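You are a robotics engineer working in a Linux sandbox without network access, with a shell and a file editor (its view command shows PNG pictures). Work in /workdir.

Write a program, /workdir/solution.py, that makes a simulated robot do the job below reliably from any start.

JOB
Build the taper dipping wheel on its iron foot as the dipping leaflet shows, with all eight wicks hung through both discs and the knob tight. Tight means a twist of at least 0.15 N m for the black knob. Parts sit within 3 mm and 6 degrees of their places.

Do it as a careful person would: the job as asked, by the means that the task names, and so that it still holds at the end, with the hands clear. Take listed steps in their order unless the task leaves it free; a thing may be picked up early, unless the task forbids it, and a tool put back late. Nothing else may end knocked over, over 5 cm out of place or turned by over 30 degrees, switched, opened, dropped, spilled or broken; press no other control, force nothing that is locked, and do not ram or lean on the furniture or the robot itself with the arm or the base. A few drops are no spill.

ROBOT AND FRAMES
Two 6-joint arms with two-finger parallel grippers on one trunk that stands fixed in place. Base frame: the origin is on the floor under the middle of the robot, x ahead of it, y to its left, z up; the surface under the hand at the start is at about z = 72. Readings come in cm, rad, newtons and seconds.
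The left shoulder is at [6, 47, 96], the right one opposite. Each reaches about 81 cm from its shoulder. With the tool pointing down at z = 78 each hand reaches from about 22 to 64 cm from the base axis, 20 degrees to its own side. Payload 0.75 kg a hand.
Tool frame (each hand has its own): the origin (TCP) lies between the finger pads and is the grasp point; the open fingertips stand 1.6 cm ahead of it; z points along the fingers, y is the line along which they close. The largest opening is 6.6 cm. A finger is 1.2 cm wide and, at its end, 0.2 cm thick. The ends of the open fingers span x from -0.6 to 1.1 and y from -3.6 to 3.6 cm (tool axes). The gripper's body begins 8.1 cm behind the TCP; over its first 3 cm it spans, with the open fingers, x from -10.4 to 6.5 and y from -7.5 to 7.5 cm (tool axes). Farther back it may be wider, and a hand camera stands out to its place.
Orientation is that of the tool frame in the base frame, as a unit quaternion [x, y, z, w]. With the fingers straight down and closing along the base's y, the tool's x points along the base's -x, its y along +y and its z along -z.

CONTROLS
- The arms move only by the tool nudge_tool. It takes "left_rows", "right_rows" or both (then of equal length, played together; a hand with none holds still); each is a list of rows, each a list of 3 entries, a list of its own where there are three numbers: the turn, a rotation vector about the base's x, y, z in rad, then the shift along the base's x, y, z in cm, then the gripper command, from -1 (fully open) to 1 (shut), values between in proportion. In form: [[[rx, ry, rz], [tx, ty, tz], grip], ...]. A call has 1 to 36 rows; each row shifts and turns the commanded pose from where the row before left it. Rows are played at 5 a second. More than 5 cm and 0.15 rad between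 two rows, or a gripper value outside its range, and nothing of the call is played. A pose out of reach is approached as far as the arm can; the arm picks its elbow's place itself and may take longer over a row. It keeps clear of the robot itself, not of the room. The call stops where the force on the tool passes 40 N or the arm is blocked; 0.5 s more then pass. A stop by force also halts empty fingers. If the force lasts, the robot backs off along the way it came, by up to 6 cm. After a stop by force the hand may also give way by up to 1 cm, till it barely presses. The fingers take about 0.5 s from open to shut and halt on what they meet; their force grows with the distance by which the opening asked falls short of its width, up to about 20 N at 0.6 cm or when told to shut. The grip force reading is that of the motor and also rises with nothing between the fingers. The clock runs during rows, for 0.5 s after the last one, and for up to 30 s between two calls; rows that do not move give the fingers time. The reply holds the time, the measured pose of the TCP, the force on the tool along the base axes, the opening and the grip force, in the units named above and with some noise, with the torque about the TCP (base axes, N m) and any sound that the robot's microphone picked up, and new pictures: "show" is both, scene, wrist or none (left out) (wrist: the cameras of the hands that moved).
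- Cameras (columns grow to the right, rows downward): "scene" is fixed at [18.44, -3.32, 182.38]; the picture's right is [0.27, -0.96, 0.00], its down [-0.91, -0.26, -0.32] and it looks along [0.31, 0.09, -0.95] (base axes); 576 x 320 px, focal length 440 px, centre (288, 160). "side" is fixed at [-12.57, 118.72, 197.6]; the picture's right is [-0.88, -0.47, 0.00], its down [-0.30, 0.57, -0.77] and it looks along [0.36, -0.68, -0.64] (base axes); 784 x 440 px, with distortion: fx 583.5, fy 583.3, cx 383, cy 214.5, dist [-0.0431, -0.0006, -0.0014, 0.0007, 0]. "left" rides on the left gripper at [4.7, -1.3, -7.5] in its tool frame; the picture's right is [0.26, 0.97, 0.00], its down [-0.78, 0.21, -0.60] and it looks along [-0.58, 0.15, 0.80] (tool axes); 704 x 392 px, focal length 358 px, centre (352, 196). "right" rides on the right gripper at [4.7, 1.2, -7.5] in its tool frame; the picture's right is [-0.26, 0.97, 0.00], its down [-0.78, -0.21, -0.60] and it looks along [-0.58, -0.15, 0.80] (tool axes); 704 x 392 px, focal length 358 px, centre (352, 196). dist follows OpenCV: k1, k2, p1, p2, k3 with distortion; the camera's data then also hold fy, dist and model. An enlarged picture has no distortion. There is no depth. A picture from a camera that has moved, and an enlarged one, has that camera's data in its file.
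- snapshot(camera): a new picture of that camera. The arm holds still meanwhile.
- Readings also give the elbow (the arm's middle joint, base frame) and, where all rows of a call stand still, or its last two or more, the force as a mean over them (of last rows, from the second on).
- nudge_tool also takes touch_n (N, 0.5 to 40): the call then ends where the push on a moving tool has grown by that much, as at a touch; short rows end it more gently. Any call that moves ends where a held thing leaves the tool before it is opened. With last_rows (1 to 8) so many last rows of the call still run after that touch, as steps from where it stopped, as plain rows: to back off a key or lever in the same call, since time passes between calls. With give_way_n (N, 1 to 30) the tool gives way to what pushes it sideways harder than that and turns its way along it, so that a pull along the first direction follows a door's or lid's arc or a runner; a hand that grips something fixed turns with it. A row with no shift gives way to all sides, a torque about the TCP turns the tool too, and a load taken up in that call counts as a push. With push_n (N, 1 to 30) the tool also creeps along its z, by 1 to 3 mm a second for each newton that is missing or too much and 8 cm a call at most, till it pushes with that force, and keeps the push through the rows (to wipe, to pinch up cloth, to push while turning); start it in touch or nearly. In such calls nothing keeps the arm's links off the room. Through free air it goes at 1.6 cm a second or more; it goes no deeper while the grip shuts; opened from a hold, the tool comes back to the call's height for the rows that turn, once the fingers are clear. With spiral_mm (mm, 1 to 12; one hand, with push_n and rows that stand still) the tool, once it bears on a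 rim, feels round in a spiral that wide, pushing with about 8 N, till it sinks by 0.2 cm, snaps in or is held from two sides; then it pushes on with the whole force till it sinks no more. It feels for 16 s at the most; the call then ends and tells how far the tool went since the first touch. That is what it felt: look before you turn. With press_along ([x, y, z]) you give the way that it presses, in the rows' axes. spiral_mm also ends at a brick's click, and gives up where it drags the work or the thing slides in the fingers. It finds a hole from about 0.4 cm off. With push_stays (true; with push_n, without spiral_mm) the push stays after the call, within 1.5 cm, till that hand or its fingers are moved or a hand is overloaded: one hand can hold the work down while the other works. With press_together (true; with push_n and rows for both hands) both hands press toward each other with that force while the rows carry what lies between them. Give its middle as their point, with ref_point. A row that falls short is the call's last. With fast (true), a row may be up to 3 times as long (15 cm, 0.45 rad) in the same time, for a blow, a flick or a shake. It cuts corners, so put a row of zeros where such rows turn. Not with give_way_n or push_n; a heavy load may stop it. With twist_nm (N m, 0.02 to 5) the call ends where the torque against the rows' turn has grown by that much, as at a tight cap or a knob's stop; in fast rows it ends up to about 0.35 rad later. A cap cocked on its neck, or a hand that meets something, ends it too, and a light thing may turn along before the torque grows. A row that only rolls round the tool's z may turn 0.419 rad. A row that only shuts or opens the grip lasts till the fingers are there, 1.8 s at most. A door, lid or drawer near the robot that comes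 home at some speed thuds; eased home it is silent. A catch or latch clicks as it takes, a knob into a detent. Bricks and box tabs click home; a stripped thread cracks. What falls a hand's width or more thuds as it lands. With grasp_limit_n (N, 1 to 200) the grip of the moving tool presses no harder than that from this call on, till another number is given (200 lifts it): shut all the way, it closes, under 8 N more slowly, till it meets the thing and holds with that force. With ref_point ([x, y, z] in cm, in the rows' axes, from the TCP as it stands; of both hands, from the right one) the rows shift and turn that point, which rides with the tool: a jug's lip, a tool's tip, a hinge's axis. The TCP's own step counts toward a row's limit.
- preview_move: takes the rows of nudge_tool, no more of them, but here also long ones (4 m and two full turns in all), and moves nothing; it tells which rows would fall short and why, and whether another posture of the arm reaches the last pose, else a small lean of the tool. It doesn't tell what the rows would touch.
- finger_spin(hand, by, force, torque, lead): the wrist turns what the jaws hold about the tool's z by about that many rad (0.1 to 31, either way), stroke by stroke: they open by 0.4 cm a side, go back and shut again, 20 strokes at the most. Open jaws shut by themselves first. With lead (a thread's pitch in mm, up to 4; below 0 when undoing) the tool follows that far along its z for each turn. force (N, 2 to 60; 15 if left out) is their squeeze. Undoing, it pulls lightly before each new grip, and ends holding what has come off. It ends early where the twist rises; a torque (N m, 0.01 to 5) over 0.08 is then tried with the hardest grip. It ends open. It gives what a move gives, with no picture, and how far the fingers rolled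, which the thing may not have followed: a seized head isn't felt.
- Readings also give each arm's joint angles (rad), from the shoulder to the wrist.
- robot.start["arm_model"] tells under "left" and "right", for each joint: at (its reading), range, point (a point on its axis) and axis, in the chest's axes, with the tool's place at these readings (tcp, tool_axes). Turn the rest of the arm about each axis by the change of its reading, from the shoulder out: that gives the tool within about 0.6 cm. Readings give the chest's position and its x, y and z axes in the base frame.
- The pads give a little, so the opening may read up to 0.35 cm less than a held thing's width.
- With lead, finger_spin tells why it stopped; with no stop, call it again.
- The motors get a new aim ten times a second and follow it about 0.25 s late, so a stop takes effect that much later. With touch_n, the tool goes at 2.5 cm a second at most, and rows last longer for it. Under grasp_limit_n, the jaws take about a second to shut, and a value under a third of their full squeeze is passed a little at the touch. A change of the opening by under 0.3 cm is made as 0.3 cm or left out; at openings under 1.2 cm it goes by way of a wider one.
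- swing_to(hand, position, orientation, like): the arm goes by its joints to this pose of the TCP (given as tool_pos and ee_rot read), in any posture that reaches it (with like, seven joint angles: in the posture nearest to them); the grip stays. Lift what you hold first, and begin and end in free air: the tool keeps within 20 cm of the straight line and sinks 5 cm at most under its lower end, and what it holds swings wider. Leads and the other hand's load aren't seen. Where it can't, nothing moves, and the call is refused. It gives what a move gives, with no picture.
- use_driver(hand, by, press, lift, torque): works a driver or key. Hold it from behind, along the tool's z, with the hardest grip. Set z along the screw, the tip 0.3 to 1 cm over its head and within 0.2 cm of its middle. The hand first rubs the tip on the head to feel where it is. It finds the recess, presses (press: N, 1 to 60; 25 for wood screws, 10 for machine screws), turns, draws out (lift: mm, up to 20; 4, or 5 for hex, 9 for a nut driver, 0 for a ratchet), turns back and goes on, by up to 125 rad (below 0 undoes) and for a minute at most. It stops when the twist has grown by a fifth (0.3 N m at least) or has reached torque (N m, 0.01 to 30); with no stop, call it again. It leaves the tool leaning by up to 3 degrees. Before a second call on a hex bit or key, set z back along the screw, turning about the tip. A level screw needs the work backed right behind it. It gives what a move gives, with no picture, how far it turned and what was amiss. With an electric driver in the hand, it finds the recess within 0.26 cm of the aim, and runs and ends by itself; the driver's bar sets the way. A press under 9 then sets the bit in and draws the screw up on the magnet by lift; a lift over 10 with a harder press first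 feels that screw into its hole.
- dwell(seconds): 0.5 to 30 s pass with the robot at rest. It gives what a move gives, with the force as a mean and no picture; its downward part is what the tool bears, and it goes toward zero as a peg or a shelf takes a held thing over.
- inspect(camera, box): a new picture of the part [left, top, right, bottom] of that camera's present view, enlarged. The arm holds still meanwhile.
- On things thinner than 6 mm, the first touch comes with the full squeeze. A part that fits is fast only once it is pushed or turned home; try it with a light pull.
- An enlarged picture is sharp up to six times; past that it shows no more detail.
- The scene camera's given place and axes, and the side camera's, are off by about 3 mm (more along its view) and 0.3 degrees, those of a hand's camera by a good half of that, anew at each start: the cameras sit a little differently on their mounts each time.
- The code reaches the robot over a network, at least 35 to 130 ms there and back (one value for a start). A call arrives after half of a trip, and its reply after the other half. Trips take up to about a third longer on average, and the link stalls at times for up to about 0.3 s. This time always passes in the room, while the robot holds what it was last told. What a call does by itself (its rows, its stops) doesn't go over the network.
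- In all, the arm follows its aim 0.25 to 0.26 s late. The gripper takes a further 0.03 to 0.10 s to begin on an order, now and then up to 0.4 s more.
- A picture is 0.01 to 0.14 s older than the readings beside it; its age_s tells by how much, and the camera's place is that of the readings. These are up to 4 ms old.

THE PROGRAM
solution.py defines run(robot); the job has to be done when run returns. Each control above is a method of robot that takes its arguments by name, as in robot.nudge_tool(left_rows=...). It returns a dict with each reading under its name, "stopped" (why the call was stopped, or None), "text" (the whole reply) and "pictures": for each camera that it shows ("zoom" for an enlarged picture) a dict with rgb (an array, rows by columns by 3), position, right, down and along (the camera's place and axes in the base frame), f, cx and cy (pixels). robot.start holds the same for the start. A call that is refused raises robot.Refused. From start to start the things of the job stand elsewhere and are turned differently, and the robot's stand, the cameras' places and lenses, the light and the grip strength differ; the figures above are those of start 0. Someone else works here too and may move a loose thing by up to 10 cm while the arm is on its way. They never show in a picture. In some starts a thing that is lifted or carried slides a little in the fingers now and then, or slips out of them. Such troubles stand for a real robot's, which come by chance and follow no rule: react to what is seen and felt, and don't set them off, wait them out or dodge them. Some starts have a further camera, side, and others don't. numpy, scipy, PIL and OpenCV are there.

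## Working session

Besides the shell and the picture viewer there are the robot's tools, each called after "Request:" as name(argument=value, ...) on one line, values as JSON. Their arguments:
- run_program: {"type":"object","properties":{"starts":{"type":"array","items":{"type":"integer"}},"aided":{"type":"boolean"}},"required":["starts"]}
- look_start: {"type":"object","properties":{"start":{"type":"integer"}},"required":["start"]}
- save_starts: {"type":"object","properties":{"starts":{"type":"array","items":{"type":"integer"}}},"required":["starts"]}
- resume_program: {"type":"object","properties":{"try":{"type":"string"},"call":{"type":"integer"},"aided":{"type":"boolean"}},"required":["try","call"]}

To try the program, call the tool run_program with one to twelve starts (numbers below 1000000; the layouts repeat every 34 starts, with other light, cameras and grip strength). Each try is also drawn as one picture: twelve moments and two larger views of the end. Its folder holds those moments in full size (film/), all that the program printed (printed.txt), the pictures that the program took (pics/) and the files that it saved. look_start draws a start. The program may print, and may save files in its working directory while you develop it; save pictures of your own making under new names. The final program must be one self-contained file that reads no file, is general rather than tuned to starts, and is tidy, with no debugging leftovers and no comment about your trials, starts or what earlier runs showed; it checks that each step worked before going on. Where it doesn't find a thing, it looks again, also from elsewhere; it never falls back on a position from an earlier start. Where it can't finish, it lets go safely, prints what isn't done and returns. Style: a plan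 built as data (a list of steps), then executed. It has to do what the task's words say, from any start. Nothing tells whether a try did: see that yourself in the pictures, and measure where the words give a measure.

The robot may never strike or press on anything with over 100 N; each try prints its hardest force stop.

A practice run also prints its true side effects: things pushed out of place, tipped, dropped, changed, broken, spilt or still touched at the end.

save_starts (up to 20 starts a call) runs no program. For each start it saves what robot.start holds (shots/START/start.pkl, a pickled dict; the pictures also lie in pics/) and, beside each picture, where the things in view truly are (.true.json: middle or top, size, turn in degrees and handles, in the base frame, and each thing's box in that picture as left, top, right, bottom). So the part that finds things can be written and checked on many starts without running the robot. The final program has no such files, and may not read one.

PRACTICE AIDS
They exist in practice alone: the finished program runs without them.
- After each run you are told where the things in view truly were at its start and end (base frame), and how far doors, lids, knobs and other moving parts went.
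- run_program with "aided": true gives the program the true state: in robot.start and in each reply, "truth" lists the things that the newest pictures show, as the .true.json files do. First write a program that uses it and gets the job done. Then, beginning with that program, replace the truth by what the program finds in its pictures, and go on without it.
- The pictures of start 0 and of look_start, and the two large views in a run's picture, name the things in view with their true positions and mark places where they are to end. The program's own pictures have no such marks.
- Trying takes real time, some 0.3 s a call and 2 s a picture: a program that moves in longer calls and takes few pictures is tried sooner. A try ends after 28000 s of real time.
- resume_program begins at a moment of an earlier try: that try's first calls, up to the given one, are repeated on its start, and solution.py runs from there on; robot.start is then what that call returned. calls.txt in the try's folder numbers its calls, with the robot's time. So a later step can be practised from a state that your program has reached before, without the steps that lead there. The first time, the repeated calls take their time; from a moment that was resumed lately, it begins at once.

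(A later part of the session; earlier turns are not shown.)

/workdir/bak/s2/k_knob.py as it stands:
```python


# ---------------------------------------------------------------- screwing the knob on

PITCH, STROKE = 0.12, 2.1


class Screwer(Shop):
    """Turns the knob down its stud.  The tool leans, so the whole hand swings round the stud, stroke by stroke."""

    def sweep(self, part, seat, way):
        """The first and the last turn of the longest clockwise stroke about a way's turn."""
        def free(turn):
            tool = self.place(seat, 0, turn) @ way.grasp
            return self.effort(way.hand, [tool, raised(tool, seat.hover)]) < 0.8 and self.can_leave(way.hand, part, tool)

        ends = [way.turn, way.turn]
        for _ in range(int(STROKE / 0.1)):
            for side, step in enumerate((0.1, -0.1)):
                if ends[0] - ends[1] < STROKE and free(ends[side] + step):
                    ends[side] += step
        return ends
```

```bash
cd /workdir && cat src/i_look.py
```

```text
# ---------------------------------------------------------------- looking

VIEW_NOISE = spread(0.1 * DEG, 0.045)
SEEN = 0.5


@dataclass
class Fitting:
    """How well each part lies on a picture's edges, how unlikely that is, and what it teaches."""
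    shares: list
    surprise: float
    lesson: tuple

    @property
    def good(self):
        return min(self.shares) > SEEN and self.surprise < 35 + 10 * len(self.shares)

    @property
    def merit(self):
        return min(self.shares) * self.good


def on_bench(points):
    return (points[..., 0] > 17) & (points[..., 0] < 100) & (np.abs(points[..., 1] + 5) < 57)


class Looker(Mover):
    """Finds things and measures where they are."""

    def place(self, seat, height=0.0, turn=0.0):
        base = self.named[seat.base].pose if seat.base else np.eye(4)
        return base @ raised(seat.pose, height) @ turn_z(turn)

    def sit(self, part, seat, turn=0.0, proud=0.0):
        part.seat, part.turn, part.proud, part.lift = seat, turn, proud, seat.hover
        self.belief.tie(part, self.named[seat.base], raised(seat.pose, proud) @ turn_z(turn), seat.play)

    def stack(self, base):
        """A part and all that sits on it, from the bottom up."""
        return [base] + [p for part in self.parts if part.seat and part.seat.base == base.name for p in self.stack(part)]

    def root(self, part):
        return self.root(self.named[part.seat.base]) if part.seat else part

    def shake(self, base):
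        """Allows for a stack having shifted a little, and its parts within their play."""
        self.belief.loosen(base, base.kind.drift)
        for part in self.stack(base)[1:]:
            self.sit(part, part.seat, part.turn, part.proud)

    def blockers(self, eye):
        return self.known() + ROBOT + [b for hand in self.hands if hand is not eye.hand for b in hand.bodies()]

    def vantage(self, hand, point, bodies, distance=24, elevations=(30, 22, 40, 55), avoid=(), shun=()):
        """A clear posture from which a hand's camera sees the bodies well, unlike the azimuths to avoid."""
        others, busy = self.blockers(hand.eye), self.other(hand).load
        shun = list(shun) + (self.other(hand).bodies() if busy else [])
        bearing = np.arctan2(*(point - hand.linkage.base)[1::-1])
        options = []
        for turn, (rank, elevation), far in itertools.product(
                DEG * np.arange(-75, 76, 15), enumerate(elevations), (0, 5, 11, 18)):
            tool = hand.eye.looking(point, distance + far, elevation * DEG, bearing + turn)
            q = hand.aim(tool)
            if within_range(q):
                repeat = sum(np.cos(bearing + turn - azimuth) ** 2 for azimuth in avoid)
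                options.append((strain(q) + 0.15 * rank + 0.04 * far + 0.1 * turn ** 2 + 2 * repeat, q, tool))
        best, least = None, np.inf
        for cost, q, tool in sorted(options, key=lambda option: option[0]):
            if cost >= least:
                break
            lens = hand.eye.lens(tool)
            bare = Lens(lens.pose, lens.f, lens.centre + 5000, lens.size + 10000)
            for body in bodies:
                whole = bare.edges(body, [b for b in bodies if b is not body], 8)[:, 7].sum()
                cost += 3 * (1 - lens.edges(body, others, 8)[:, 7].sum() / max(whole, 1)) / len(bodies)
            if (cost < least and self.clearance(hand, q, OPEN, arms=False) > 1.0
                    and (not shun or apart(hand.bodies(q, OPEN)[:2], shun) > 4.2)
                    and (not busy or self.route(hand, q, False) is not None)):
                best, least = q, cost
        return best

    def picture(self, eye, points=None, border=1.0):
        """A view of the camera, enlarged round the points."""
        if points is not None:
            lens = eye.lens()
            pixels, depth = lens.project(points)
            half = np.ptp(pixels, axis=0) / 2 + border * lens.f / np.median(depth)
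            half = lens.size / 2 * max((2 * half / lens.size).max(), 1 / 5.8)
            if half[0] < 0.45 * lens.size[0]:
                middle = np.clip((pixels.min(0) + pixels.max(0)) / 2, half, lens.size - half)
                corners = [int(v) for v in np.r_[middle - half, middle + half]]
                return eye.view(self.call("inspect", camera=eye.name, box=corners)["pictures"]["zoom"])
        return eye.view(self.call("snapshot", camera=eye.name)["pictures"][eye.name])

    def doubts(self, eye, view, parts):
        """The rows that tie a view and parts to the belief, and the joint covariance of their twists."""
        rows = np.vstack([self.belief.rows(eye.links(view))] + [self.belief.rows(p.links()) for p in parts])
        noise = [VIEW_NOISE]
        for part in parts:
            sight = part.middle - view.eye
            noise.append(spread(0.1 * DEG, 0.012) + block_diag(
                np.zeros((3, 3)), np.outer(sight, sight) * (0.005 / part.kind.girth) ** 2))
        return rows, rows @ self.belief.cov @ rows.T + block_diag(*noise)

    def trial(self, eye, view, parts, reach, start=None):
        """Fits parts to a view without keeping the result.  The first part may be given a pose to start from."""
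        things, others = [view] + parts, self.blockers(eye)
        centre = [thing.pose for thing in things]
        rows, prior = self.doubts(eye, view, parts)
        if start is not None:
            parts[0].pose = start
        elif reach > 0.45:
            view.pose = shift(*-best_shift(view, parts, reach, others, np.clip(reach / 12, 0.1, 0.3))[1]) @ view.pose
        left = fit(view, parts, prior, np.clip(reach, 0.25, 0.7), others, centre)
        shares = [agreement(view, part, others) for part in parts]
        twists = np.concatenate([between(a, b.pose) for a, b in zip(centre, things)])
        for thing, before in zip(things, centre):
            thing.pose = before
        return Fitting(shares, twists @ np.linalg.solve(prior, twists), (rows, prior, twists, left))

    def keep(self, view, fitting):
        self.belief.learn(*fitting.lesson)
        view.pose = nudged(view.pose, fitting.lesson[2][:6])

    def reach(self, eye, parts):
        """How far from where they are expected the parts may show."""
        lens = eye.lens()
        prior, most = self.doubts(eye, lens, parts)[1], 0.0
        for k, part in enumerate(parts, 1):
            rows = np.c_[-np.cross(part.middle - lens.eye, np.eye(3)), -np.eye(3),
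                         np.cross(part.middle - part.pose[:3, 3], np.eye(3)), np.eye(3)]
            slots = np.r_[0:6, 6 * k:6 * k + 6]
            most = max(most, np.linalg.eigvalsh(rows @ prior[np.ix_(slots, slots)] @ rows.T)[-1])
        return min(3.2 * np.sqrt(most), 7.0)

    def study(self, eye, view, parts):
        """Learns from those of the parts that a view shows where they are expected.  Returns these."""
        others = self.blockers(eye)
        parts = [p for p in parts if view.edges(p, others)[:, 7].sum() > 15]
        while parts:
            fitting = self.trial(eye, view, parts, self.reach(eye, parts))
            if fitting.good:
                self.keep(view, fitting)
                break
            parts.pop(int(np.argmin(fitting.shares)))
        return parts

    def look(self, eye, parts, points=None):
        if points is None:
            points = np.vstack([carry(p.pose, p.shape.corners) for p in parts])
        return self.study(eye, self.picture(eye, points, 0.5 + self.reach(eye, parts)), parts)

    def paints(self, eye, view, *paints):
        """The points of the bench in a coarse view, and for each paint a mask of where it shows."""
        rgb = cv2.resize(view.rgb, None, fx=0.5, fy=0.5, interpolation=cv2.INTER_AREA) + 8
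        pixels = np.dstack(np.meshgrid(np.arange(rgb.shape[1]), np.arange(rgb.shape[0]))) * 2 + 0.5
        ground = view.on_level(pixels, TABLE + MAT + 0.15)
        free = view.shows(ground.reshape(-1, 3), self.blockers(eye)).reshape(rgb.shape[:2])
        bench = free & on_bench(ground)
        if bench.sum() < 500:
            return [ground] + [np.zeros(free.shape, np.uint8) for _ in paints]
        tones = np.log(np.dstack([rgb[..., 0] / rgb[..., 1], rgb[..., 2] / rgb[..., 1], rgb.mean(2)]))
        dullness = tones[bench][:, :2].max(1)
        tones -= np.median(tones[bench][dullness < np.percentile(dullness, 25)], axis=0)
        return [ground] + [np.uint8(PAINTS[paint](*tones.transpose(2, 0, 1)) & free) for paint in paints]

    def bare_spots(self, radius):
        """Places where the fixed camera sees nothing but table within a radius."""
        view = self.picture(self.scene)
        ground, green = self.paints(self.scene, view, "green")
        room = cv2.distanceTransform(cv2.medianBlur(green, 3), cv2.DIST_L2, 3) * 2 * view.project(ground)[1] / view.f
        cells = np.unique(np.round(ground[(room > radius + 0.7) & on_bench(ground)][:, :2]), axis=0)
        return np.c_[cells, np.full(len(cells), TABLE)]

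    def blobs(self, eye, view, kind):
        """The places on the bench where a view shows about as much of a paint as the kind has."""
        ground, green, mask = self.paints(eye, view, "green", kind.paint)
        top = ground[cv2.erode(green, np.ones((4, 4))) > 0][:, :2]
        top = cv2.convexHull(np.float32(top)) if len(top) > 50 else None
        if kind.area[0] > 4:
            mask = cv2.morphologyEx(mask, cv2.MORPH_OPEN, np.ones((2, 2)))
        found = []
        for contour in cv2.findContours(cv2.dilate(mask, np.ones((2, 2))), cv2.RETR_EXTERNAL, cv2.CHAIN_APPROX_SIMPLE)[0]:
            rim = view.on_level(contour[:, 0] * 2 - 0.5, TABLE + kind.spot)
            moments = cv2.moments(cv2.convexHull(rim[:, :2].astype(np.float32)))
            if kind.area[0] < moments["m00"] < kind.area[1]:
                place = np.array([moments["m10"] / moments["m00"], moments["m01"] / moments["m00"], TABLE])
                solid = cv2.contourArea(rim[:, :2].astype(np.float32)) / moments["m00"]
                if top is not None and on_bench(place) and cv2.pointPolygonTest(top, place[:2], True) > -0.3 * kind.girth ** 2:
                    found.append((abs(np.log(moments["m00"] ** 2 / np.prod(kind.area))) - 3 * solid, place))
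        return [place for _, place in sorted(found, key=lambda blob: blob[0])]

    def recognise(self, eye, view, part, place):
        """Tries the part's ways of resting near a place, and keeps the best if it fits."""
        kind, others, guesses = part.kind, self.blockers(eye), []
        size, loose = kind.shape.ball[1], MAT / 2 * (kind.width > 0)
        for rest in kind.rests:
            guess = shift(*place) @ raised(rest, loose)
            score, offset = best_shift(view, [Body(kind.shape, guess)], 0.8 + 0.35 * size, others, 0.07 + 0.015 * size)
            ray = place + offset - view.eye
            guesses.append((score, shift(*(offset - ray * offset[2] / ray[2])) @ guess))
        best = [guess for _, guess in sorted(guesses, key=lambda guess: -guess[0])[:4]]
        return self.likeliest(eye, view, part, best, spread((kind.rock, kind.rock, 0.15), (4, 4, 0.05 + loose)))

    def likeliest(self, eye, view, part, guesses, doubt, reach=0.45):
        """Tries poses of a loose part and keeps the one that fits best.  If none fits, all stays as it was."""
        before, trials = (part.pose, part.seat, self.belief.cov.copy()), []
        for guess in guesses:
            self.suppose(part, guess, doubt)
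            trials.append((self.trial(eye, view, [part], reach), guess))
        fitting, guess = max(trials, key=lambda trial: trial[0].merit)
        if fitting.merit > part.kind.sure:
            self.suppose(part, guess, doubt)
            self.keep(view, fitting)
            return True
        part.pose, part.seat, self.belief.cov = before
        return False

    def suppose(self, part, guess, doubt):
        """Sets a loose part's pose.  The doubt is in the base's axes."""
        part.pose, part.seat = guess, None
        self.belief.reset(part, both(guess).T @ doubt @ both(guess) + spread((0, 0, 0.15), 0))

    def spot(self, eye, view, part):
        """Seeks a part in a view, and takes a closer picture of what may be it."""
        middle, size = part.shape.ball
        for place in self.blobs(eye, view, part.kind)[:3]:
            closer = self.picture(eye, [place + part.kind.spot * UP], 1.0 + 1.2 * size)
            if self.recognise(eye, closer, part, place):
                return True
        return False

    def gauge_fingers(self, hand, view):
        """Finds how the camera sits on its hand from the fingertips in its picture."""
        tips = Body(fingertip_shape(hand.linkage.sign, round(hand.opening, 2)), hand.tool)
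        rows = np.vstack([self.belief.rows([(hand.eye, both(hand.tool))]), self.belief.rows([])])
        prior = rows @ self.belief.cov @ rows.T + block_diag(spread(1e-3, 0.01), spread(0.003, 0.03))
        centre, screens, view.screens = [view.pose, tips.pose], view.screens, []
        view.pose = shift(*-best_shift(view, [tips], 0.6, grain=0.04)[1]) @ view.pose
        left = fit(view, [tips], prior, 0.2, centre=centre)
        good = agreement(view, tips) > 0.7
        if good:
            self.belief.learn(rows, prior, np.r_[between(centre[0], view.pose), between(centre[1], tips.pose)], left)
        view.pose, view.screens = centre[0], screens
        return good

    def watch(self, hand, point, bodies, **wishes):
        """Takes a hand to where it sees the bodies.  Returns whether there is such a place."""
        q = self.vantage(hand, point, bodies, **wishes)
        if q is not None:
            self.travel(hand, q, OPEN)
        return q is not None

    def free_hands(self, point):
        """The empty hands that can get near a point, the nearer one first."""
        hands = sorted(self.hands, key=lambda hand: np.linalg.norm(hand.linkage.base - point))
        return [hand for hand in hands if not hand.load and np.linalg.norm(hand.linkage.base - point) < 95]

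    def sees(self, part, *stand_ins):
        """Whether a part, or a stand-in on its stack, shows where it is believed to be in the view of an empty hand."""
        for hand in self.free_hands(part.middle):
            if self.watch(hand, part.middle, [part], distance=30, elevations=(45, 35, 55)):
                self.shake(self.root(part))
                if {part, *stand_ins} & set(self.look(hand.eye, self.stack(self.root(part)), carry(part.pose, part.shape.corners))):
                    return True
        return False

    def tell_ends(self, part):
        """Looks into a sleeve's bore to tell its bevelled lower end from its upper one."""
        axis = part.pose[:3, 2]
        sideways = [np.arctan2(axis[0], -axis[1])] * 2 if abs(axis[2]) < 0.5 else []
        guesses = [part.pose @ end @ turn_z(roll * DEG) for end in (UPRIGHT, part.kind.flip) for roll in (0, 30, 60)]
        for hand in self.free_hands(part.middle):
            if self.watch(hand, part.middle, [part], elevations=(40, 32, 50), avoid=sideways):
                view = self.picture(hand.eye, carry(part.pose, part.shape.corners), 1.5)
                if self.likeliest(hand.eye, view, part, guesses, spread(0.03, 0.4), 1.2):
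                    return
        raise Trouble(f"the {part.name} is not where it was")

    def find(self, part, last=None):
        """Seeks a loose part with the hands' cameras, nearest to its last place first."""
        part.pose, part.seat, part.lift = None, None, LIFT
        spots = [np.array([x, y, TABLE]) for x in (46, 32, 62) for y in (0, -24, 26, -42, 44)]
        if last is not None:
            last = np.r_[last[:2], TABLE]
            spots = sorted(spots + [last], key=lambda spot: np.linalg.norm(spot - last))
        for elevations in ((60, 70, 50), (40, 30)):
            for spot in spots:
                for hand in self.free_hands(spot)[:1 + (abs(spot[1]) < 15)]:
                    if self.watch(hand, spot, [], distance=40, elevations=elevations):
                        view = self.picture(hand.eye)
                        self.study(hand.eye, view, self.known())
                        if self.spot(hand.eye, view, part) and self.sees(part):
                            return
                        part.pose = None
        raise Trouble(f"the {part.name} is nowhere to be seen")
```

```bash
cd /workdir && cat src/j_work.py src/k_knob.py
```

```text
# ---------------------------------------------------------------- picking and placing

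SPINS = 24
SPIN = 2 * np.pi / SPINS
LEANS = DEG * np.array([-90, -75, -60, -45, -30, -15, 0, 10, 20, 28, 35, 42, 50, 58, 66, 75, 90])
ALL_LEANS = DEG * np.arange(-150, 151, 5)
STANDOFF, STRADDLE, RELEASE = 6.0, 1.5, 0.9


@dataclass(frozen=True, eq=False)
class Seat:
    """A pose on a base part, or on the table.  What goes there starts to slide in at the height `entry` over it."""
    base: str
    pose: np.ndarray
    entry: float
    hover: float  # at this height it is well clear of the base
    play: np.ndarray = None  # how loosely it sits
    gap: float = 0.15  # how far off centre it still finds its way in
    drops: tuple = (0.0,)  # the heights at which it may be let go
    thread: float = 0.0  # the height from which it is screwed down


@dataclass
class Way:
    """How a part is taken to its seat: the hand, its pose on the part, the part's turn and its last drop."""
    hand: Hand
    grasp: np.ndarray
    turn: float
    drop: float
    notches: int = 0  # how far it is turned on its thread in one stroke


def grasp_pose(kind, lean):
    """The tool's pose in a part's frame that pinches its axis."""
    depth = ((FINGERTIPS - PINCH) @ [np.sin(lean), 0, np.cos(lean)]).max()
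    return shift(z=kind.ledge + depth) @ turn_y(np.pi - lean) @ shift(*-PINCH)


def backed(tool, distance):
    return tool @ shift(z=-distance)


def around(point, reach):
    return point + reach * np.r_[np.eye(3), -np.eye(3)]


def held_doubt(part, doubt=spread(0.04, 0.12)):
    """How far a part may have swung and shifted, given that about the point where it is pinched in the tool's axes."""
    pinch = carry(inverse(part.grip), PINCH)
    lever = np.block([[np.eye(3), np.zeros((3, 3))], [np.cross(-pinch, np.eye(3)), np.eye(3)]]) @ both(part.grip).T
    return lever @ doubt @ lever.T


class Shop(Looker):
    """Takes parts to their seats."""

    daring = 0.0  # how much of the usual room round the hand may be missing

    def effort(self, hand, tools):
        postures = [hand.aim(tool) for tool in tools]
        return max(map(strain, postures)) if all(map(within_range, postures)) else np.inf

    def can_take(self, hand, part, tool):
        floor, width = min(carry(part.pose, part.shape.skin)[:, 2].min(), TABLE + MAT) - 0.2, part.kind.width
        return all(self.clearance(hand, hand.aim(backed(tool, back)), opening, floor=floor, arms=False) > -self.daring
                   for back, opening in ((0, width + STRADDLE), (2.5, width + STRADDLE), (STANDOFF, OPEN)))

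    def open_leans(self, part):
        """Some of all the leans at which a part can be taken where it is."""
        leans = [lean for lean in ALL_LEANS if any(
            self.effort(hand, [tool]) < np.inf and self.can_take(hand, part, tool)
            for tool in (part.pose @ turn_z(spin * SPIN) @ grasp_pose(part.kind, lean) for spin in range(SPINS))
            for hand in self.hands)]
        return leans[::len(leans) // 12 + 1]

    def can_leave(self, hand, part, tool):
        width = part.kind.width
        checks = [(backed(tool, back), width + RELEASE) for back in (0, 1.5, 3.5)] + [
            (backed(tool, STANDOFF), OPEN), (raised(tool, 1.5), width), (raised(tool, 3), width)]
        return all(self.clearance(hand, hand.aim(at), opening, [part], floor=TABLE - 0.2, arms=False) > -self.daring
                   for at, opening in checks)

    def choose(self, part, seat, leans=LEANS):
        """The easiest way to take a part, unless it is held, and to put it on a seat with one grip; or None."""
        kind, options, quarter = part.kind, [], SPINS // 4
        fit = quarter if kind.square and seat.base else 1

        def grasp(lean, spin):
            return turn_z(spin * SPIN) @ (inverse(part.grip) if part.holder else grasp_pose(kind, lean))

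        for hand, lean in [(part.holder, 0.0)] if part.holder else itertools.product(self.hands, leans):
            taking = {0: 0.0} if part.holder else {
                spin: self.effort(hand, [tool, backed(tool, STANDOFF), raised(tool, part.lift)])
                for spin in range(0, SPINS, quarter if kind.flat else 1) for tool in [part.pose @ grasp(lean, spin)]}
            taking = {spin: cost for spin, cost in taking.items() if cost < np.inf}
            leaving = np.array([self.effort(hand, [self.place(seat, h) @ grasp(lean, heading) for h in (0, seat.hover)])
                                for heading in range(SPINS if taking else 0)])
            if seat.thread:
                leaving = leaving + sum(np.minimum(np.roll(leaving, k), 1.5) for k in range(-4, 5)) / 2
            options += [(cost + 1.5 * leaving[heading] + 0.3 * drop + 0.4 * (lean - 0.6) ** 2, hand, lean, spin, heading, drop)
                        for heading in np.flatnonzero(leaving < np.inf) for spin, cost in taking.items()
                        for drop in seat.drops if (heading - spin) % fit == 0]
        takes = functools.cache(lambda hand, lean, spin: self.can_take(hand, part, part.pose @ grasp(lean, spin)))
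        leaves = functools.cache(lambda hand, lean, heading, drop: self.can_leave(
            hand, part, self.place(seat, drop) @ grasp(lean, heading)))
        for _, hand, lean, spin, heading, drop in sorted(options, key=lambda option: option[0]):
            if (part.holder or takes(hand, lean, spin)) and leaves(hand, lean, heading, drop):
                return Way(hand, grasp(lean, spin), (heading - spin) * SPIN, drop)
        return None

    def straddle(self, part, way):
        """Looks at a part from close by and sets the open fingers round it."""
        hand, root = way.hand, self.root(part)
        self.travel(hand, hand.aim(backed(part.pose @ way.grasp, STANDOFF)), OPEN)
        self.shake(root)
        seen = self.look(hand.eye, self.stack(root), around(carry(part.pose @ way.grasp, PINCH), 3.0))
        if part not in seen and not (part.home and part.seat is part.home and root in seen):
            raise Trouble(f"the {part.name} is not where it was")
        goal = part.pose @ way.grasp
        self.move(hand, hand.line(backed(goal, 1.5)), 0.5, part.kind.width + STRADDLE)
        self.move(hand, hand.line(goal), 0.3)
        self.settle(hand, goal, carry(goal, PINCH), 0.1)

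    def pinch(self, hand, part):
        self.jaws(hand, 0)
        if abs(hand.opening - part.kind.width + 0.15) > 0.4:
            raise Trouble(f"the fingers missed the {part.name}")

    def take(self, part, way):
        hand = way.hand
        self.make_room(hand, [hand.aim(raised(part.pose @ way.grasp, height)) for height in (0, part.lift)])
        self.straddle(part, way)
        self.pinch(hand, part)
        grip = inverse(hand.tool) @ part.pose
        part.grip = shift(y=-carry(grip, carry(way.grasp, PINCH))[1]) @ grip
        part.holder, part.seat, hand.load = hand, None, part
        part.follow()
        self.belief.reset(part, held_doubt(part))
        self.move(hand, hand.line(raised(hand.tool, part.lift)), 0.35)

    def doubt(self, part, base):
        """The deviation across its axis of a held part's lower end from a base."""
        point = part.pose[:3, 3]
        rows = sum(sign * np.c_[np.cross(point - p.pose[:3, 3], np.eye(3)), np.eye(3)] @ self.belief.rows(p.links())
                   for sign, p in ((1, part), (-1, base)))[:2]
        return np.sqrt(np.linalg.eigvalsh(rows @ self.belief.cov @ rows.T)[-1])

    def track(self, eye, view, part):
        """Follows a held part that has slid or swung in the fingers, if a view fits that clearly better."""
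        plain = self.trial(eye, view, [part], self.reach(eye, [part]))
        if plain.merit > 0.8:
            return
        others, pinch = [b for b in self.blockers(eye) if b is not part], part.holder.tool @ shift(*PINCH)
        swings = [pinch @ turn_y(angle * DEG) @ inverse(pinch) @ part.pose for angle in range(-48, 49, 3)]
        found = [(*best_shift(view, [Body(part.shape, swing)], 3.2, others), swing) for swing in swings]
        before = self.belief.cov.copy()
        self.belief.loosen(part, held_doubt(part, spread((0, 0.3, 0), (1, 0, 1))))
        best = max((self.trial(eye, view, [part], 0.45, shift(*offset) @ swing)
                    for _, offset, swing in sorted(found, key=lambda f: -f[0])[:4]), key=lambda fitting: fitting.merit)
        pinched = part.shape.distance(carry(inverse(nudged(part.pose, best.lesson[2][6:])), pinch[:3, 3])) < 0.3
        if pinched and best.merit > max(part.kind.sure, plain.merit + 0.12):
            self.keep(view, best)
        else:
            self.belief.cov = before

    def glance(self, part, seat):
        """The other hand looks at a held part and its seat.  Returns the parts that it saw."""
        eye, base = self.other(part.holder).eye, self.named[seat.base]
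        points = np.vstack([carry(part.pose, part.shape.corners), around(self.place(seat, seat.entry)[:3, 3], 4.0)])
        view = self.picture(eye, points, 1.5)
        self.track(eye, view, part)
        return self.study(eye, view, [part] + self.stack(self.root(base)))

    def sight(self, part, seat, way):
        """Has the other hand look from several sides till it is sure how a held part lies to its seat."""
        watcher, base, azimuths, good = self.other(way.hand), self.named[seat.base], [], 0
        seated = self.place(seat, 0, way.turn) @ inverse(part.grip)
        below = [body for tool in (seated, backed(seated, STANDOFF)) for body in way.hand.bodies(way.hand.aim(tool))]
        middle = (part.middle + self.place(seat, seat.entry)[:3, 3]) / 2
        self.shake(self.root(base))
        for _ in range(5):
            avoid = azimuths or [np.arctan2(*(middle - watcher.linkage.base)[1::-1])]
            if not self.watch(watcher, middle, [part, base], avoid=avoid, shun=below):
                break
            azimuths.append(np.arctan2(*watcher.eye.lens().pose[1::-1, 2]))
            seen = self.glance(part, seat)
            good += part in seen and len(seen) > 1
            if good > 1 and self.doubt(part, base) < 0.3 * seat.gap:
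                return
        raise Trouble(f"the {part.name} cannot be seen over its seat")

    def offset(self, part, seat):
        """How high a part is over its seat, and how far its axis passes from the seat's mouth."""
        mouth = carry(inverse(part.pose), self.place(seat, seat.entry)[:3, 3])
        return carry(inverse(self.place(seat)), part.pose[:3, 3])[2], np.hypot(*mouth[:2])

    def slide(self, part, seat, way, start, end):
        """Lowers a held part along its seat in short stretches.  Returns whether nothing held it up."""
        hand, heights = way.hand, np.linspace(start, end, int(abs(start - end) / 2.5) + 2)
        tools = [self.place(seat, height, way.turn) @ inverse(part.grip) for height in heights]
        for height, last, goal in zip(heights[1:], tools, tools[1:]):
            path = hand.paced(hand.line(goal, last), 0.15)
            if self.play(hand, list(path) + [path[-1]], free=False) or self.offset(part, seat)[0] > height + 0.5:
                return False
        return True

    def line_up(self, part, seat, way):
        """Holds a part just over the mouth of its seat."""
        self.sight(part, seat, way)
        for height, tolerance in ((seat.hover, 0.5), (seat.entry + 0.35, 0.55 * seat.gap)):
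            aim = self.place(seat, height, way.turn)
            self.settle(way.hand, aim @ inverse(part.grip), aim[:3, 3], tolerance)

    def insert(self, part, seat, way):
        hand, bite = way.hand, max(seat.entry - 1.2, way.drop)
        self.travel(hand, hand.aim(self.place(seat, seat.hover, way.turn) @ inverse(part.grip)))
        for _ in range(4):
            self.line_up(part, seat, way)
            entered = self.slide(part, seat, way, seat.entry + 0.35, bite)
            self.belief.loosen(part, held_doubt(part) / 4)
            self.shake(self.root(self.named[seat.base]))
            if entered and part in self.glance(part, seat):
                height, aside = self.offset(part, seat)
                entered = height < (bite + seat.entry) / 2 and aside < 0.15 + seat.gap
                if entered and (bite == way.drop or self.slide(part, seat, way, bite, way.drop)):
                    return
            self.move(hand, hand.line(raised(hand.tool, seat.hover - self.offset(part, seat)[0])), 0.3)
            self.belief.loosen(part, held_doubt(part))
        raise Trouble(f"the {part.name} does not go in")

    def let_go(self, hand, part):
        part.holder = hand.load = None
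        self.jaws(hand, part.kind.width + RELEASE)
        self.move(hand, hand.line(backed(hand.tool, STANDOFF)), 0.4, OPEN)

    def confirm(self, part, seat, way, proud=0.0):
        """Looks whether a part that was let go sits in its seat."""
        self.sit(part, seat, way.turn, proud)
        self.shake(self.root(part))
        near = around(carry(part.pose @ way.grasp, PINCH), 5.0)
        if part not in self.look(way.hand.eye, self.stack(self.root(part)), near) and not self.sees(part):
            raise Trouble(f"the {part.name} is not in its seat")


# ---------------------------------------------------------------- screwing the knob on

NOTCH, NOTCHES = 15 * DEG, 8
LEAST_TWIST, AIMED_TWIST = 0.15, 0.28
MOST_TURNS = 9
KNOB_LEANS = LEANS[(LEANS >= 0) & (LEANS < 60 * DEG)]


def swung(tool, axis, angle):
    return axis @ turn_z(angle) @ inverse(axis) @ tool


def is_tight(torques, tool):
    """Whether the last torques at the wrist, less its friction, show a tight knob."""
    twists = np.r_[np.zeros(5), np.array(torques) - min(np.median(torques), 0.12)] / -tool[2, 2]
    return (twists[-2] > LEAST_TWIST and twists[-1] > AIMED_TWIST) or twists[-5:].min() > 1.3 * LEAST_TWIST


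class Screwer(Shop):
    """Turns the knob down its stud.  The tool leans, so the whole hand swings round the stud, stroke by stroke."""

    def sweep(self, part, seat, way):
        """A way like this one that begins with the longest clockwise stroke."""
        def tool(notch):
            return self.place(seat, 0, way.turn + notch * NOTCH) @ way.grasp

        def effort(notch):
            return self.effort(way.hand, [tool(notch), raised(tool(notch), seat.hover), backed(tool(notch), STANDOFF)])

        def free(notch):
            smooth = np.abs(way.hand.aim(tool(notch + 0.5)) - way.hand.aim(tool(notch - 0.5))).max() < 0.8
            return smooth and effort(notch) < effort(0) + 0.7 and self.can_leave(way.hand, part, tool(notch))

        notches = [0]
        while len(notches) <= NOTCHES:
            notch = min(filter(free, (min(notches) - 1, max(notches) + 1)), key=effort, default=None)
            if notch is None:
                break
            notches.append(notch)
        return replace(way, turn=way.turn + max(notches) * NOTCH, notches=len(notches) - 1)

    def wind(self, seat, way, torques):
        """Swings the shut hand clockwise round the stud, a notch at a time.  Returns whether the knob is tight."""
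        hand, start = way.hand, raised(way.hand.tool, -0.2)
        path = [hand.aim(swung(start, self.place(seat), -NOTCH * (k + 1) / 3)) for k in range(3 * way.notches)]
        self.make_room(hand, [hand.q] + path[2::3])
        for first in range(0, len(path), 3):
            stopped = self.play(hand, path[first:first + 3], free=False)
            if stopped:
                raise Trouble(f"the {hand.side} hand was stopped: {stopped}")
            torques.append(hand.roll_torque)
            if is_tight(torques, hand.tool):
                return True
        return False

    def tighten(self, part, seat):
        """Screws down a knob that is on its stud, and looks whether it has come down all the way."""
        ways = [self.choose(part, seat, [lean]) for lean in KNOB_LEANS]
        ways = [self.sweep(part, seat, way) for way in ways if way]
        way = max(ways, key=lambda way: min(way.notches, 7) - 5 * way.grasp[2, 2], default=None)
        if not way or not way.notches:
            raise Trouble(f"no grip turns the {part.name}")
        way = replace(way, grasp=turn_z(way.turn - part.turn) @ way.grasp, turn=part.turn)
        self.straddle(part, way)
        hand, start, torques = way.hand, self.place(seat, part.proud / 2, part.turn) @ way.grasp, []
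        back = [hand.aim(swung(start, self.place(seat), -NOTCH * k / 2)) for k in range(2 * way.notches, -1, -1)]
        while len(torques) * NOTCH < MOST_TURNS * 2 * np.pi:
            self.settle(hand, start, carry(start, PINCH), 0.2, 2)
            self.pinch(hand, part)
            if self.wind(seat, way, torques):
                self.let_go(hand, part)
                self.confirm(part, seat, way)
                if self.offset(part, seat)[0] < 0.25:
                    return
                break
            self.jaws(hand, part.kind.width + STRADDLE)
            self.move(hand, back, 0.9)
        raise Trouble(f"the {part.name} is not down tight")

    def square_up(self, name, seat):
        """Tightening twists the post and the discs within their play.  This turns them back by the knob."""
        knob, foot, disc = self.named[name], self.named["foot"], self.named["blue disc"]
        for _ in range(3):
            twist = wrap(yaw_of(inverse(foot.pose) @ disc.pose), np.pi / 2) if self.sees(disc) else 0.0
            way = abs(twist) > DEG and self.choose(knob, seat, KNOB_LEANS)
            if not way:
                return
            hand, angles = way.hand, np.clip(-twist, -4 * DEG, 4 * DEG) * np.array([1, 2, 3, 3]) / 3
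            self.straddle(knob, way)
            self.pinch(hand, knob)
            self.play(hand, [hand.aim(swung(hand.tool, self.place(seat), angle)) for angle in angles], free=False)
            self.let_go(hand, knob)
```

```bash
cd /workdir && cat src/l_job.py src/m_plan.py; cat dev/x_drop.py; cat dev/sm.sh
```

```text
# ---------------------------------------------------------------- the steps, and what is done when they go wrong

ATTEMPTS = 8
LOOSE = ("foot", "rack", "red disc", "blue disc", "white keeper", "sleeve", "knob")


class Builder(Screwer):
    """Works through the plan."""

    def survey(self):
        """Finds the things, and learns the arms' errors from looking at them."""
        for hand in self.hands:
            self.gauge_fingers(hand, hand.eye.view(self.robot.start["pictures"][hand.side]))
        for hand in self.hands:
            self.park(hand)
        view = self.picture(self.scene)
        self.spot(self.scene, view, self.named["leaflet"])
        for name in LOOSE:
            if not self.spot(self.scene, view, self.named[name]):
                self.find(self.named[name])
            if name == "rack":
                for part, seat in zip([p for p in self.parts if p.name in ("post", "wick")], RACK_SEATS):
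                    part.home = seat
                    self.sit(part, seat)
        for hand in self.hands:
            if self.watch(hand, self.named["foot"].middle, [self.named["foot"]], distance=36, elevations=(55, 45, 65)):
                self.look(hand.eye, [self.named["foot"]])
                self.study(hand.eye, self.picture(hand.eye), [p for p in self.known() if p.name != "wick"])
        for part in map(self.named.get, LOOSE[1:]):
            if not self.sees(part):
                self.find(part)

    def direct(self, part, seat):
        """The way that takes a part to its seat with one grip.  The bore of a lying sleeve is not known well enough."""
        if part.kind.flip is not None and not part.holder and tilt_of(part.pose) > 0.5:
            return None
        return self.choose(part, seat)

    def stand(self, part, seat=None):
        """A bare place on the table, with the way to it, from which the part can go on to a seat."""
        handy = np.array([36, np.clip(part.middle[1], -20, 12), TABLE])
        spots, leans = [], [0.0] if part.holder else self.open_leans(part)
        for spot in sorted(self.bare_spots(part.shape.ball[1]), key=lambda spot: np.linalg.norm(spot - handy)):
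            if len(spots) < 4 and all(np.linalg.norm(spot - other) > 6 for other in spots):
                spots.append(spot)
        for rest, spot in itertools.product(part.kind.stands, spots):
            stand, now = Seat(None, shift(*spot) @ rest, 0.0, LIFT), (part.pose, part.holder)
            part.pose, part.holder = stand.pose, None
            onward = apart([part], self.known(part)) > 1.5 and (seat is None or self.choose(part, seat))
            part.pose, part.holder = now
            way = onward and self.choose(part, stand, leans)
            if way:
                return stand, way
        return None, None

    def set_down(self, part, stand, way):
        self.travel(way.hand, way.hand.aim(self.place(stand, stand.hover, way.turn) @ inverse(part.grip)))
        self.slide(part, stand, way, stand.hover, 0.05)
        self.let_go(way.hand, part)

    def restage(self, part, seat):
        """Puts a part down where it can be gripped better."""
        stand, way = self.stand(part, seat)
        if not way:
            raise Trouble(f"no grip takes the {part.name} to its seat")
        if not part.holder:
            self.take(part, way)
        self.set_down(part, stand, way)
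        self.find(part, part.middle)

    def fetch(self, part, seat, afresh):
        """Gets a part into a hand that can put it on its seat."""
        for turn in range(4):
            if part.kind.flip is not None and not part.holder:
                self.tell_ends(part)
            way = None if afresh and not turn else self.direct(part, seat)
            if way:
                if not part.holder:
                    self.take(part, way)
                return way
            self.restage(part, seat)
        raise Trouble(f"no grip takes the {part.name} to its seat")

    def withdraw(self, hand):
        if hand.load:
            if self.clearance(hand, hand.q, hand.opening, load=(hand.load, hand.load.grip)) < 0:
                self.move(hand, hand.line(raised(hand.tool, hand.load.lift)), 0.3)
        elif self.clearance(hand, hand.q, OPEN) < 0.3:
            self.jaws(hand, min(hand.opening + RELEASE, OPEN))
            self.move(hand, hand.line(backed(hand.tool, STANDOFF)), 0.4, OPEN)
        else:
            self.jaws(hand, OPEN)

    def lodged(self, part, seat):
        """Looks whether a part is in a seat, or stuck on its way in."""
        base = self.named[seat.base]
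        guesses = [self.place(seat, height) for height in np.arange(0, seat.entry + 0.5, 0.6)]
        for hand in self.free_hands(base.middle):
            self.sit(part, seat)
            if self.watch(hand, part.middle, [part], distance=30, elevations=(40, 30, 50)):
                view = self.picture(hand.eye, np.vstack([carry(guess, part.shape.corners) for guess in guesses]), 2.0)
                part.pose = part.seat = None
                self.study(hand.eye, view, self.stack(self.root(base)))
                self.sit(part, seat)
                if not seat.thread and self.trial(hand.eye, view, [part], 0.45).merit > 0.72:
                    return True
                if self.likeliest(hand.eye, view, part, guesses, spread(0.05, 0.5), 1.2):
                    height, aside = self.offset(part, seat)
                    part.lift = max(seat.hover - height, LIFT)
                    if height < seat.thread + 0.3 and aside < 0.5:
                        self.sit(part, seat, 0.0, np.clip(height, 0, seat.thread))
                    return True
        part.pose = part.seat = None
        return False

    def relocate(self, base):
        """Makes sure where a stack stands.  One that shows nowhere else stays where it is believed to be."""
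        if not self.sees(*self.stack(base)):
            before = base.pose, self.belief.cov.copy()
            try:
                self.find(base, base.middle)
            except Trouble:
                base.pose, self.belief.cov = before
            self.shake(base)

    def recover(self, part, seat):
        """Clears the hands, and finds out anew where the part and the stacks are."""
        last, hand = part.middle if part.pose is not None else None, part.holder
        if hand and hand.opening < part.kind.width - 0.7:
            part.holder = hand.load = part.pose = None
        for hand in self.hands:
            self.withdraw(hand)
        self.relocate(self.named["foot"])
        if part.holder:
            return
        if part.home:
            self.relocate(self.named["rack"])
        near = [s for s in (seat, part.home) if s and last is not None and np.hypot(*(self.place(s)[:3, 3] - last)[:2]) < 11]
        if not any(self.lodged(part, s) for s in near):
            self.find(part, last)

    def mount(self, part, seat, afresh):
        way = self.fetch(part, seat, afresh)
        if seat.thread:
            way = self.sweep(part, seat, way)
        self.insert(part, seat, way)
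        if way.notches:
            self.wind(seat, way, [])
        self.let_go(way.hand, part)
        self.confirm(part, seat, way, seat.thread)

    def fit(self, name, seat):
        """Puts one part on its seat.  After a mishap it finds out how things stand, and goes on from there."""
        part = next(p for p in self.parts if p.name == name and self.root(p).name != "foot")
        for attempt in range(ATTEMPTS):
            self.daring = min(0.1 * attempt, 0.5)
            try:
                if attempt:
                    self.recover(part, seat)
                if part.seat is not seat:
                    self.mount(part, seat, afresh=part.holder and attempt % 2 == 0)
                if seat.thread:
                    self.tighten(part, seat)
                return
            except (Trouble, np.linalg.LinAlgError) as trouble:
                print(f"{name}: {trouble}")
        raise Trouble(f"the {name} could not be fitted")

    def review(self):
        """Looks at the wheel from several sides, till all but the hidden post and sleeve have shown in their places."""
        wheel, azimuths = self.stack(self.named["foot"]), []
        unseen = [part for part in wheel if part.name not in ("post", "sleeve")]
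        for hand in self.free_hands(wheel[0].middle) * 3:
            if unseen and self.watch(hand, wheel[1].middle, unseen, distance=30, elevations=(22, 30, 40), avoid=azimuths):
                azimuths.append(np.arctan2(*hand.eye.lens().pose[1::-1, 2]))
                self.shake(wheel[0])
                seen = self.look(hand.eye, wheel)
                unseen = [part for part in unseen if part not in seen]
        if unseen:
            raise Trouble("not seen in place: " + ", ".join(part.name for part in unseen))

    def retire(self):
        """Puts down what a hand still holds, and takes both hands away."""
        for hand in sorted(self.hands, key=lambda hand: hand.load is None):
            try:
                self.withdraw(hand)
                if hand.load:
                    stand, way = self.stand(hand.load)
                    if way:
                        self.set_down(hand.load, stand, way)
                if hand.load:
                    sunk = raised(hand.tool, TABLE - carry(hand.load.pose, hand.load.shape.skin)[:, 2].min())
                    self.play(hand, hand.paced(hand.line(sunk), 0.3), free=False, touch_n=6)
                    self.let_go(hand, hand.load)
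                self.park(hand)
            except Trouble as trouble:
                print(f"{hand.side} hand: {trouble}")


# ---------------------------------------------------------------- the plan

def on_post(height, radius):
    return Seat("post", shift(z=height), POST_SHOULDER - height, POST_TOP - height + 1.0 + 0.35 * radius,
                spread((0.006, 0.006, 0.025), 0.03))


def in_hole(eighth):
    angle = eighth * np.pi / 4
    return Seat("blue disc", shift(HOLE_CIRCLE * np.cos(angle), HOLE_CIRCLE * np.sin(angle), 0.6 - WICK_SHANK),
                WICK_SHANK, WICK_SHANK + 1.3, spread(0.015, (0.12, 0.12, 0.03)), 0.35, (0.1, 0.8, 1.6))


RACK_SEATS = [Seat("rack", shift(*RACK_POST, MAT + 0.05), 2.0, 6.0, spread((0.012, 0.012, 0.025), 0.04))] + [
    Seat("rack", shift(*hole, RACK_TOP - WICK_SHANK), WICK_SHANK, 11.0, spread(0.01, (0.12, 0.12, 0.04))) for hole in RACK_HOLES]

POST_SEAT = Seat("foot", shift(z=1.5), 1.95, 6.0, spread((0.012, 0.012, 0.025), 0.03))
KNOB_SEAT = Seat("post", shift(z=13.5), 1.0, 2.6, spread((0.01, 0.01, 0.1), (0.04, 0.04, 0.15)), drops=(0.55,), thread=0.55)

# Each step has its words, its action and that action's arguments.
PLAN = [
    ("find the parts", Builder.survey),
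    ("stand the post in the foot", Builder.fit, "post", POST_SEAT),
    ("slide the red disc onto the post", Builder.fit, "red disc", on_post(3.0, 5.6)),
    ("slide the sleeve onto the post", Builder.fit, "sleeve", on_post(5.0, 1.4)),
    ("slide the blue disc onto the post", Builder.fit, "blue disc", on_post(9.6, 5.6)),
    *[(f"hang wick {count} through both discs", Builder.fit, "wick", in_hole(eighth))
      for count, eighth in enumerate((0, 4, 2, 6, 1, 5, 3, 7), 1)],
    ("slide the white keeper onto the post", Builder.fit, "white keeper", on_post(11.8, 4.6)),
    ("screw the knob on tight", Builder.fit, "knob", KNOB_SEAT),
    ("turn the wheel square with its foot", Builder.square_up, "knob", KNOB_SEAT),
    ("check the whole wheel", Builder.review),
]


def run(robot):
    builder, to_do = Builder(robot, new_parts()), list(PLAN)
    try:
        while to_do:
            words, action, *arguments = to_do[0]
            action(builder, *arguments)
            print("done:", words)
            to_do.pop(0)
    except Exception as trouble:
        print("stopped:", trouble)
    builder.retire()
    for words, *_ in to_do:
        print("not done:", words)
_run=run
def run(robot):
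    DROPS.extend({
     1:[('post',1,0,5),('sleeve',1,1,2),('wick',1,0,5),('knob',1,1,2)],
     2:[('red disc',1,1,9),('wick',2,1,9),('white keeper',1,1,3),('knob',1,1,5)],
     4:[('sleeve',1,1,5),('blue disc',1,1,3),('wick',7,1,1)],
     6:[('post',1,1,2),('knob',1,0,4)],
     8:[('sleeve',1,0,5),('wick',1,1,4),('knob',1,1,3)],
     9:[('post',1,1,9),('wick',3,0,8)],
    }.get(which_start(robot),[]))
    _run(robot)
#!/bin/bash
# sm.sh RUN [pattern]: short summary of a try
grep -E "${2:-WAY|PRINT|STOPPED|SOUND|CONFIRMED|TRACKED|ends|Error|Trouble|recognise.*(left|right)|False}" /workdir/runs/$1/say.txt | cut -c1-${3:-170}
```

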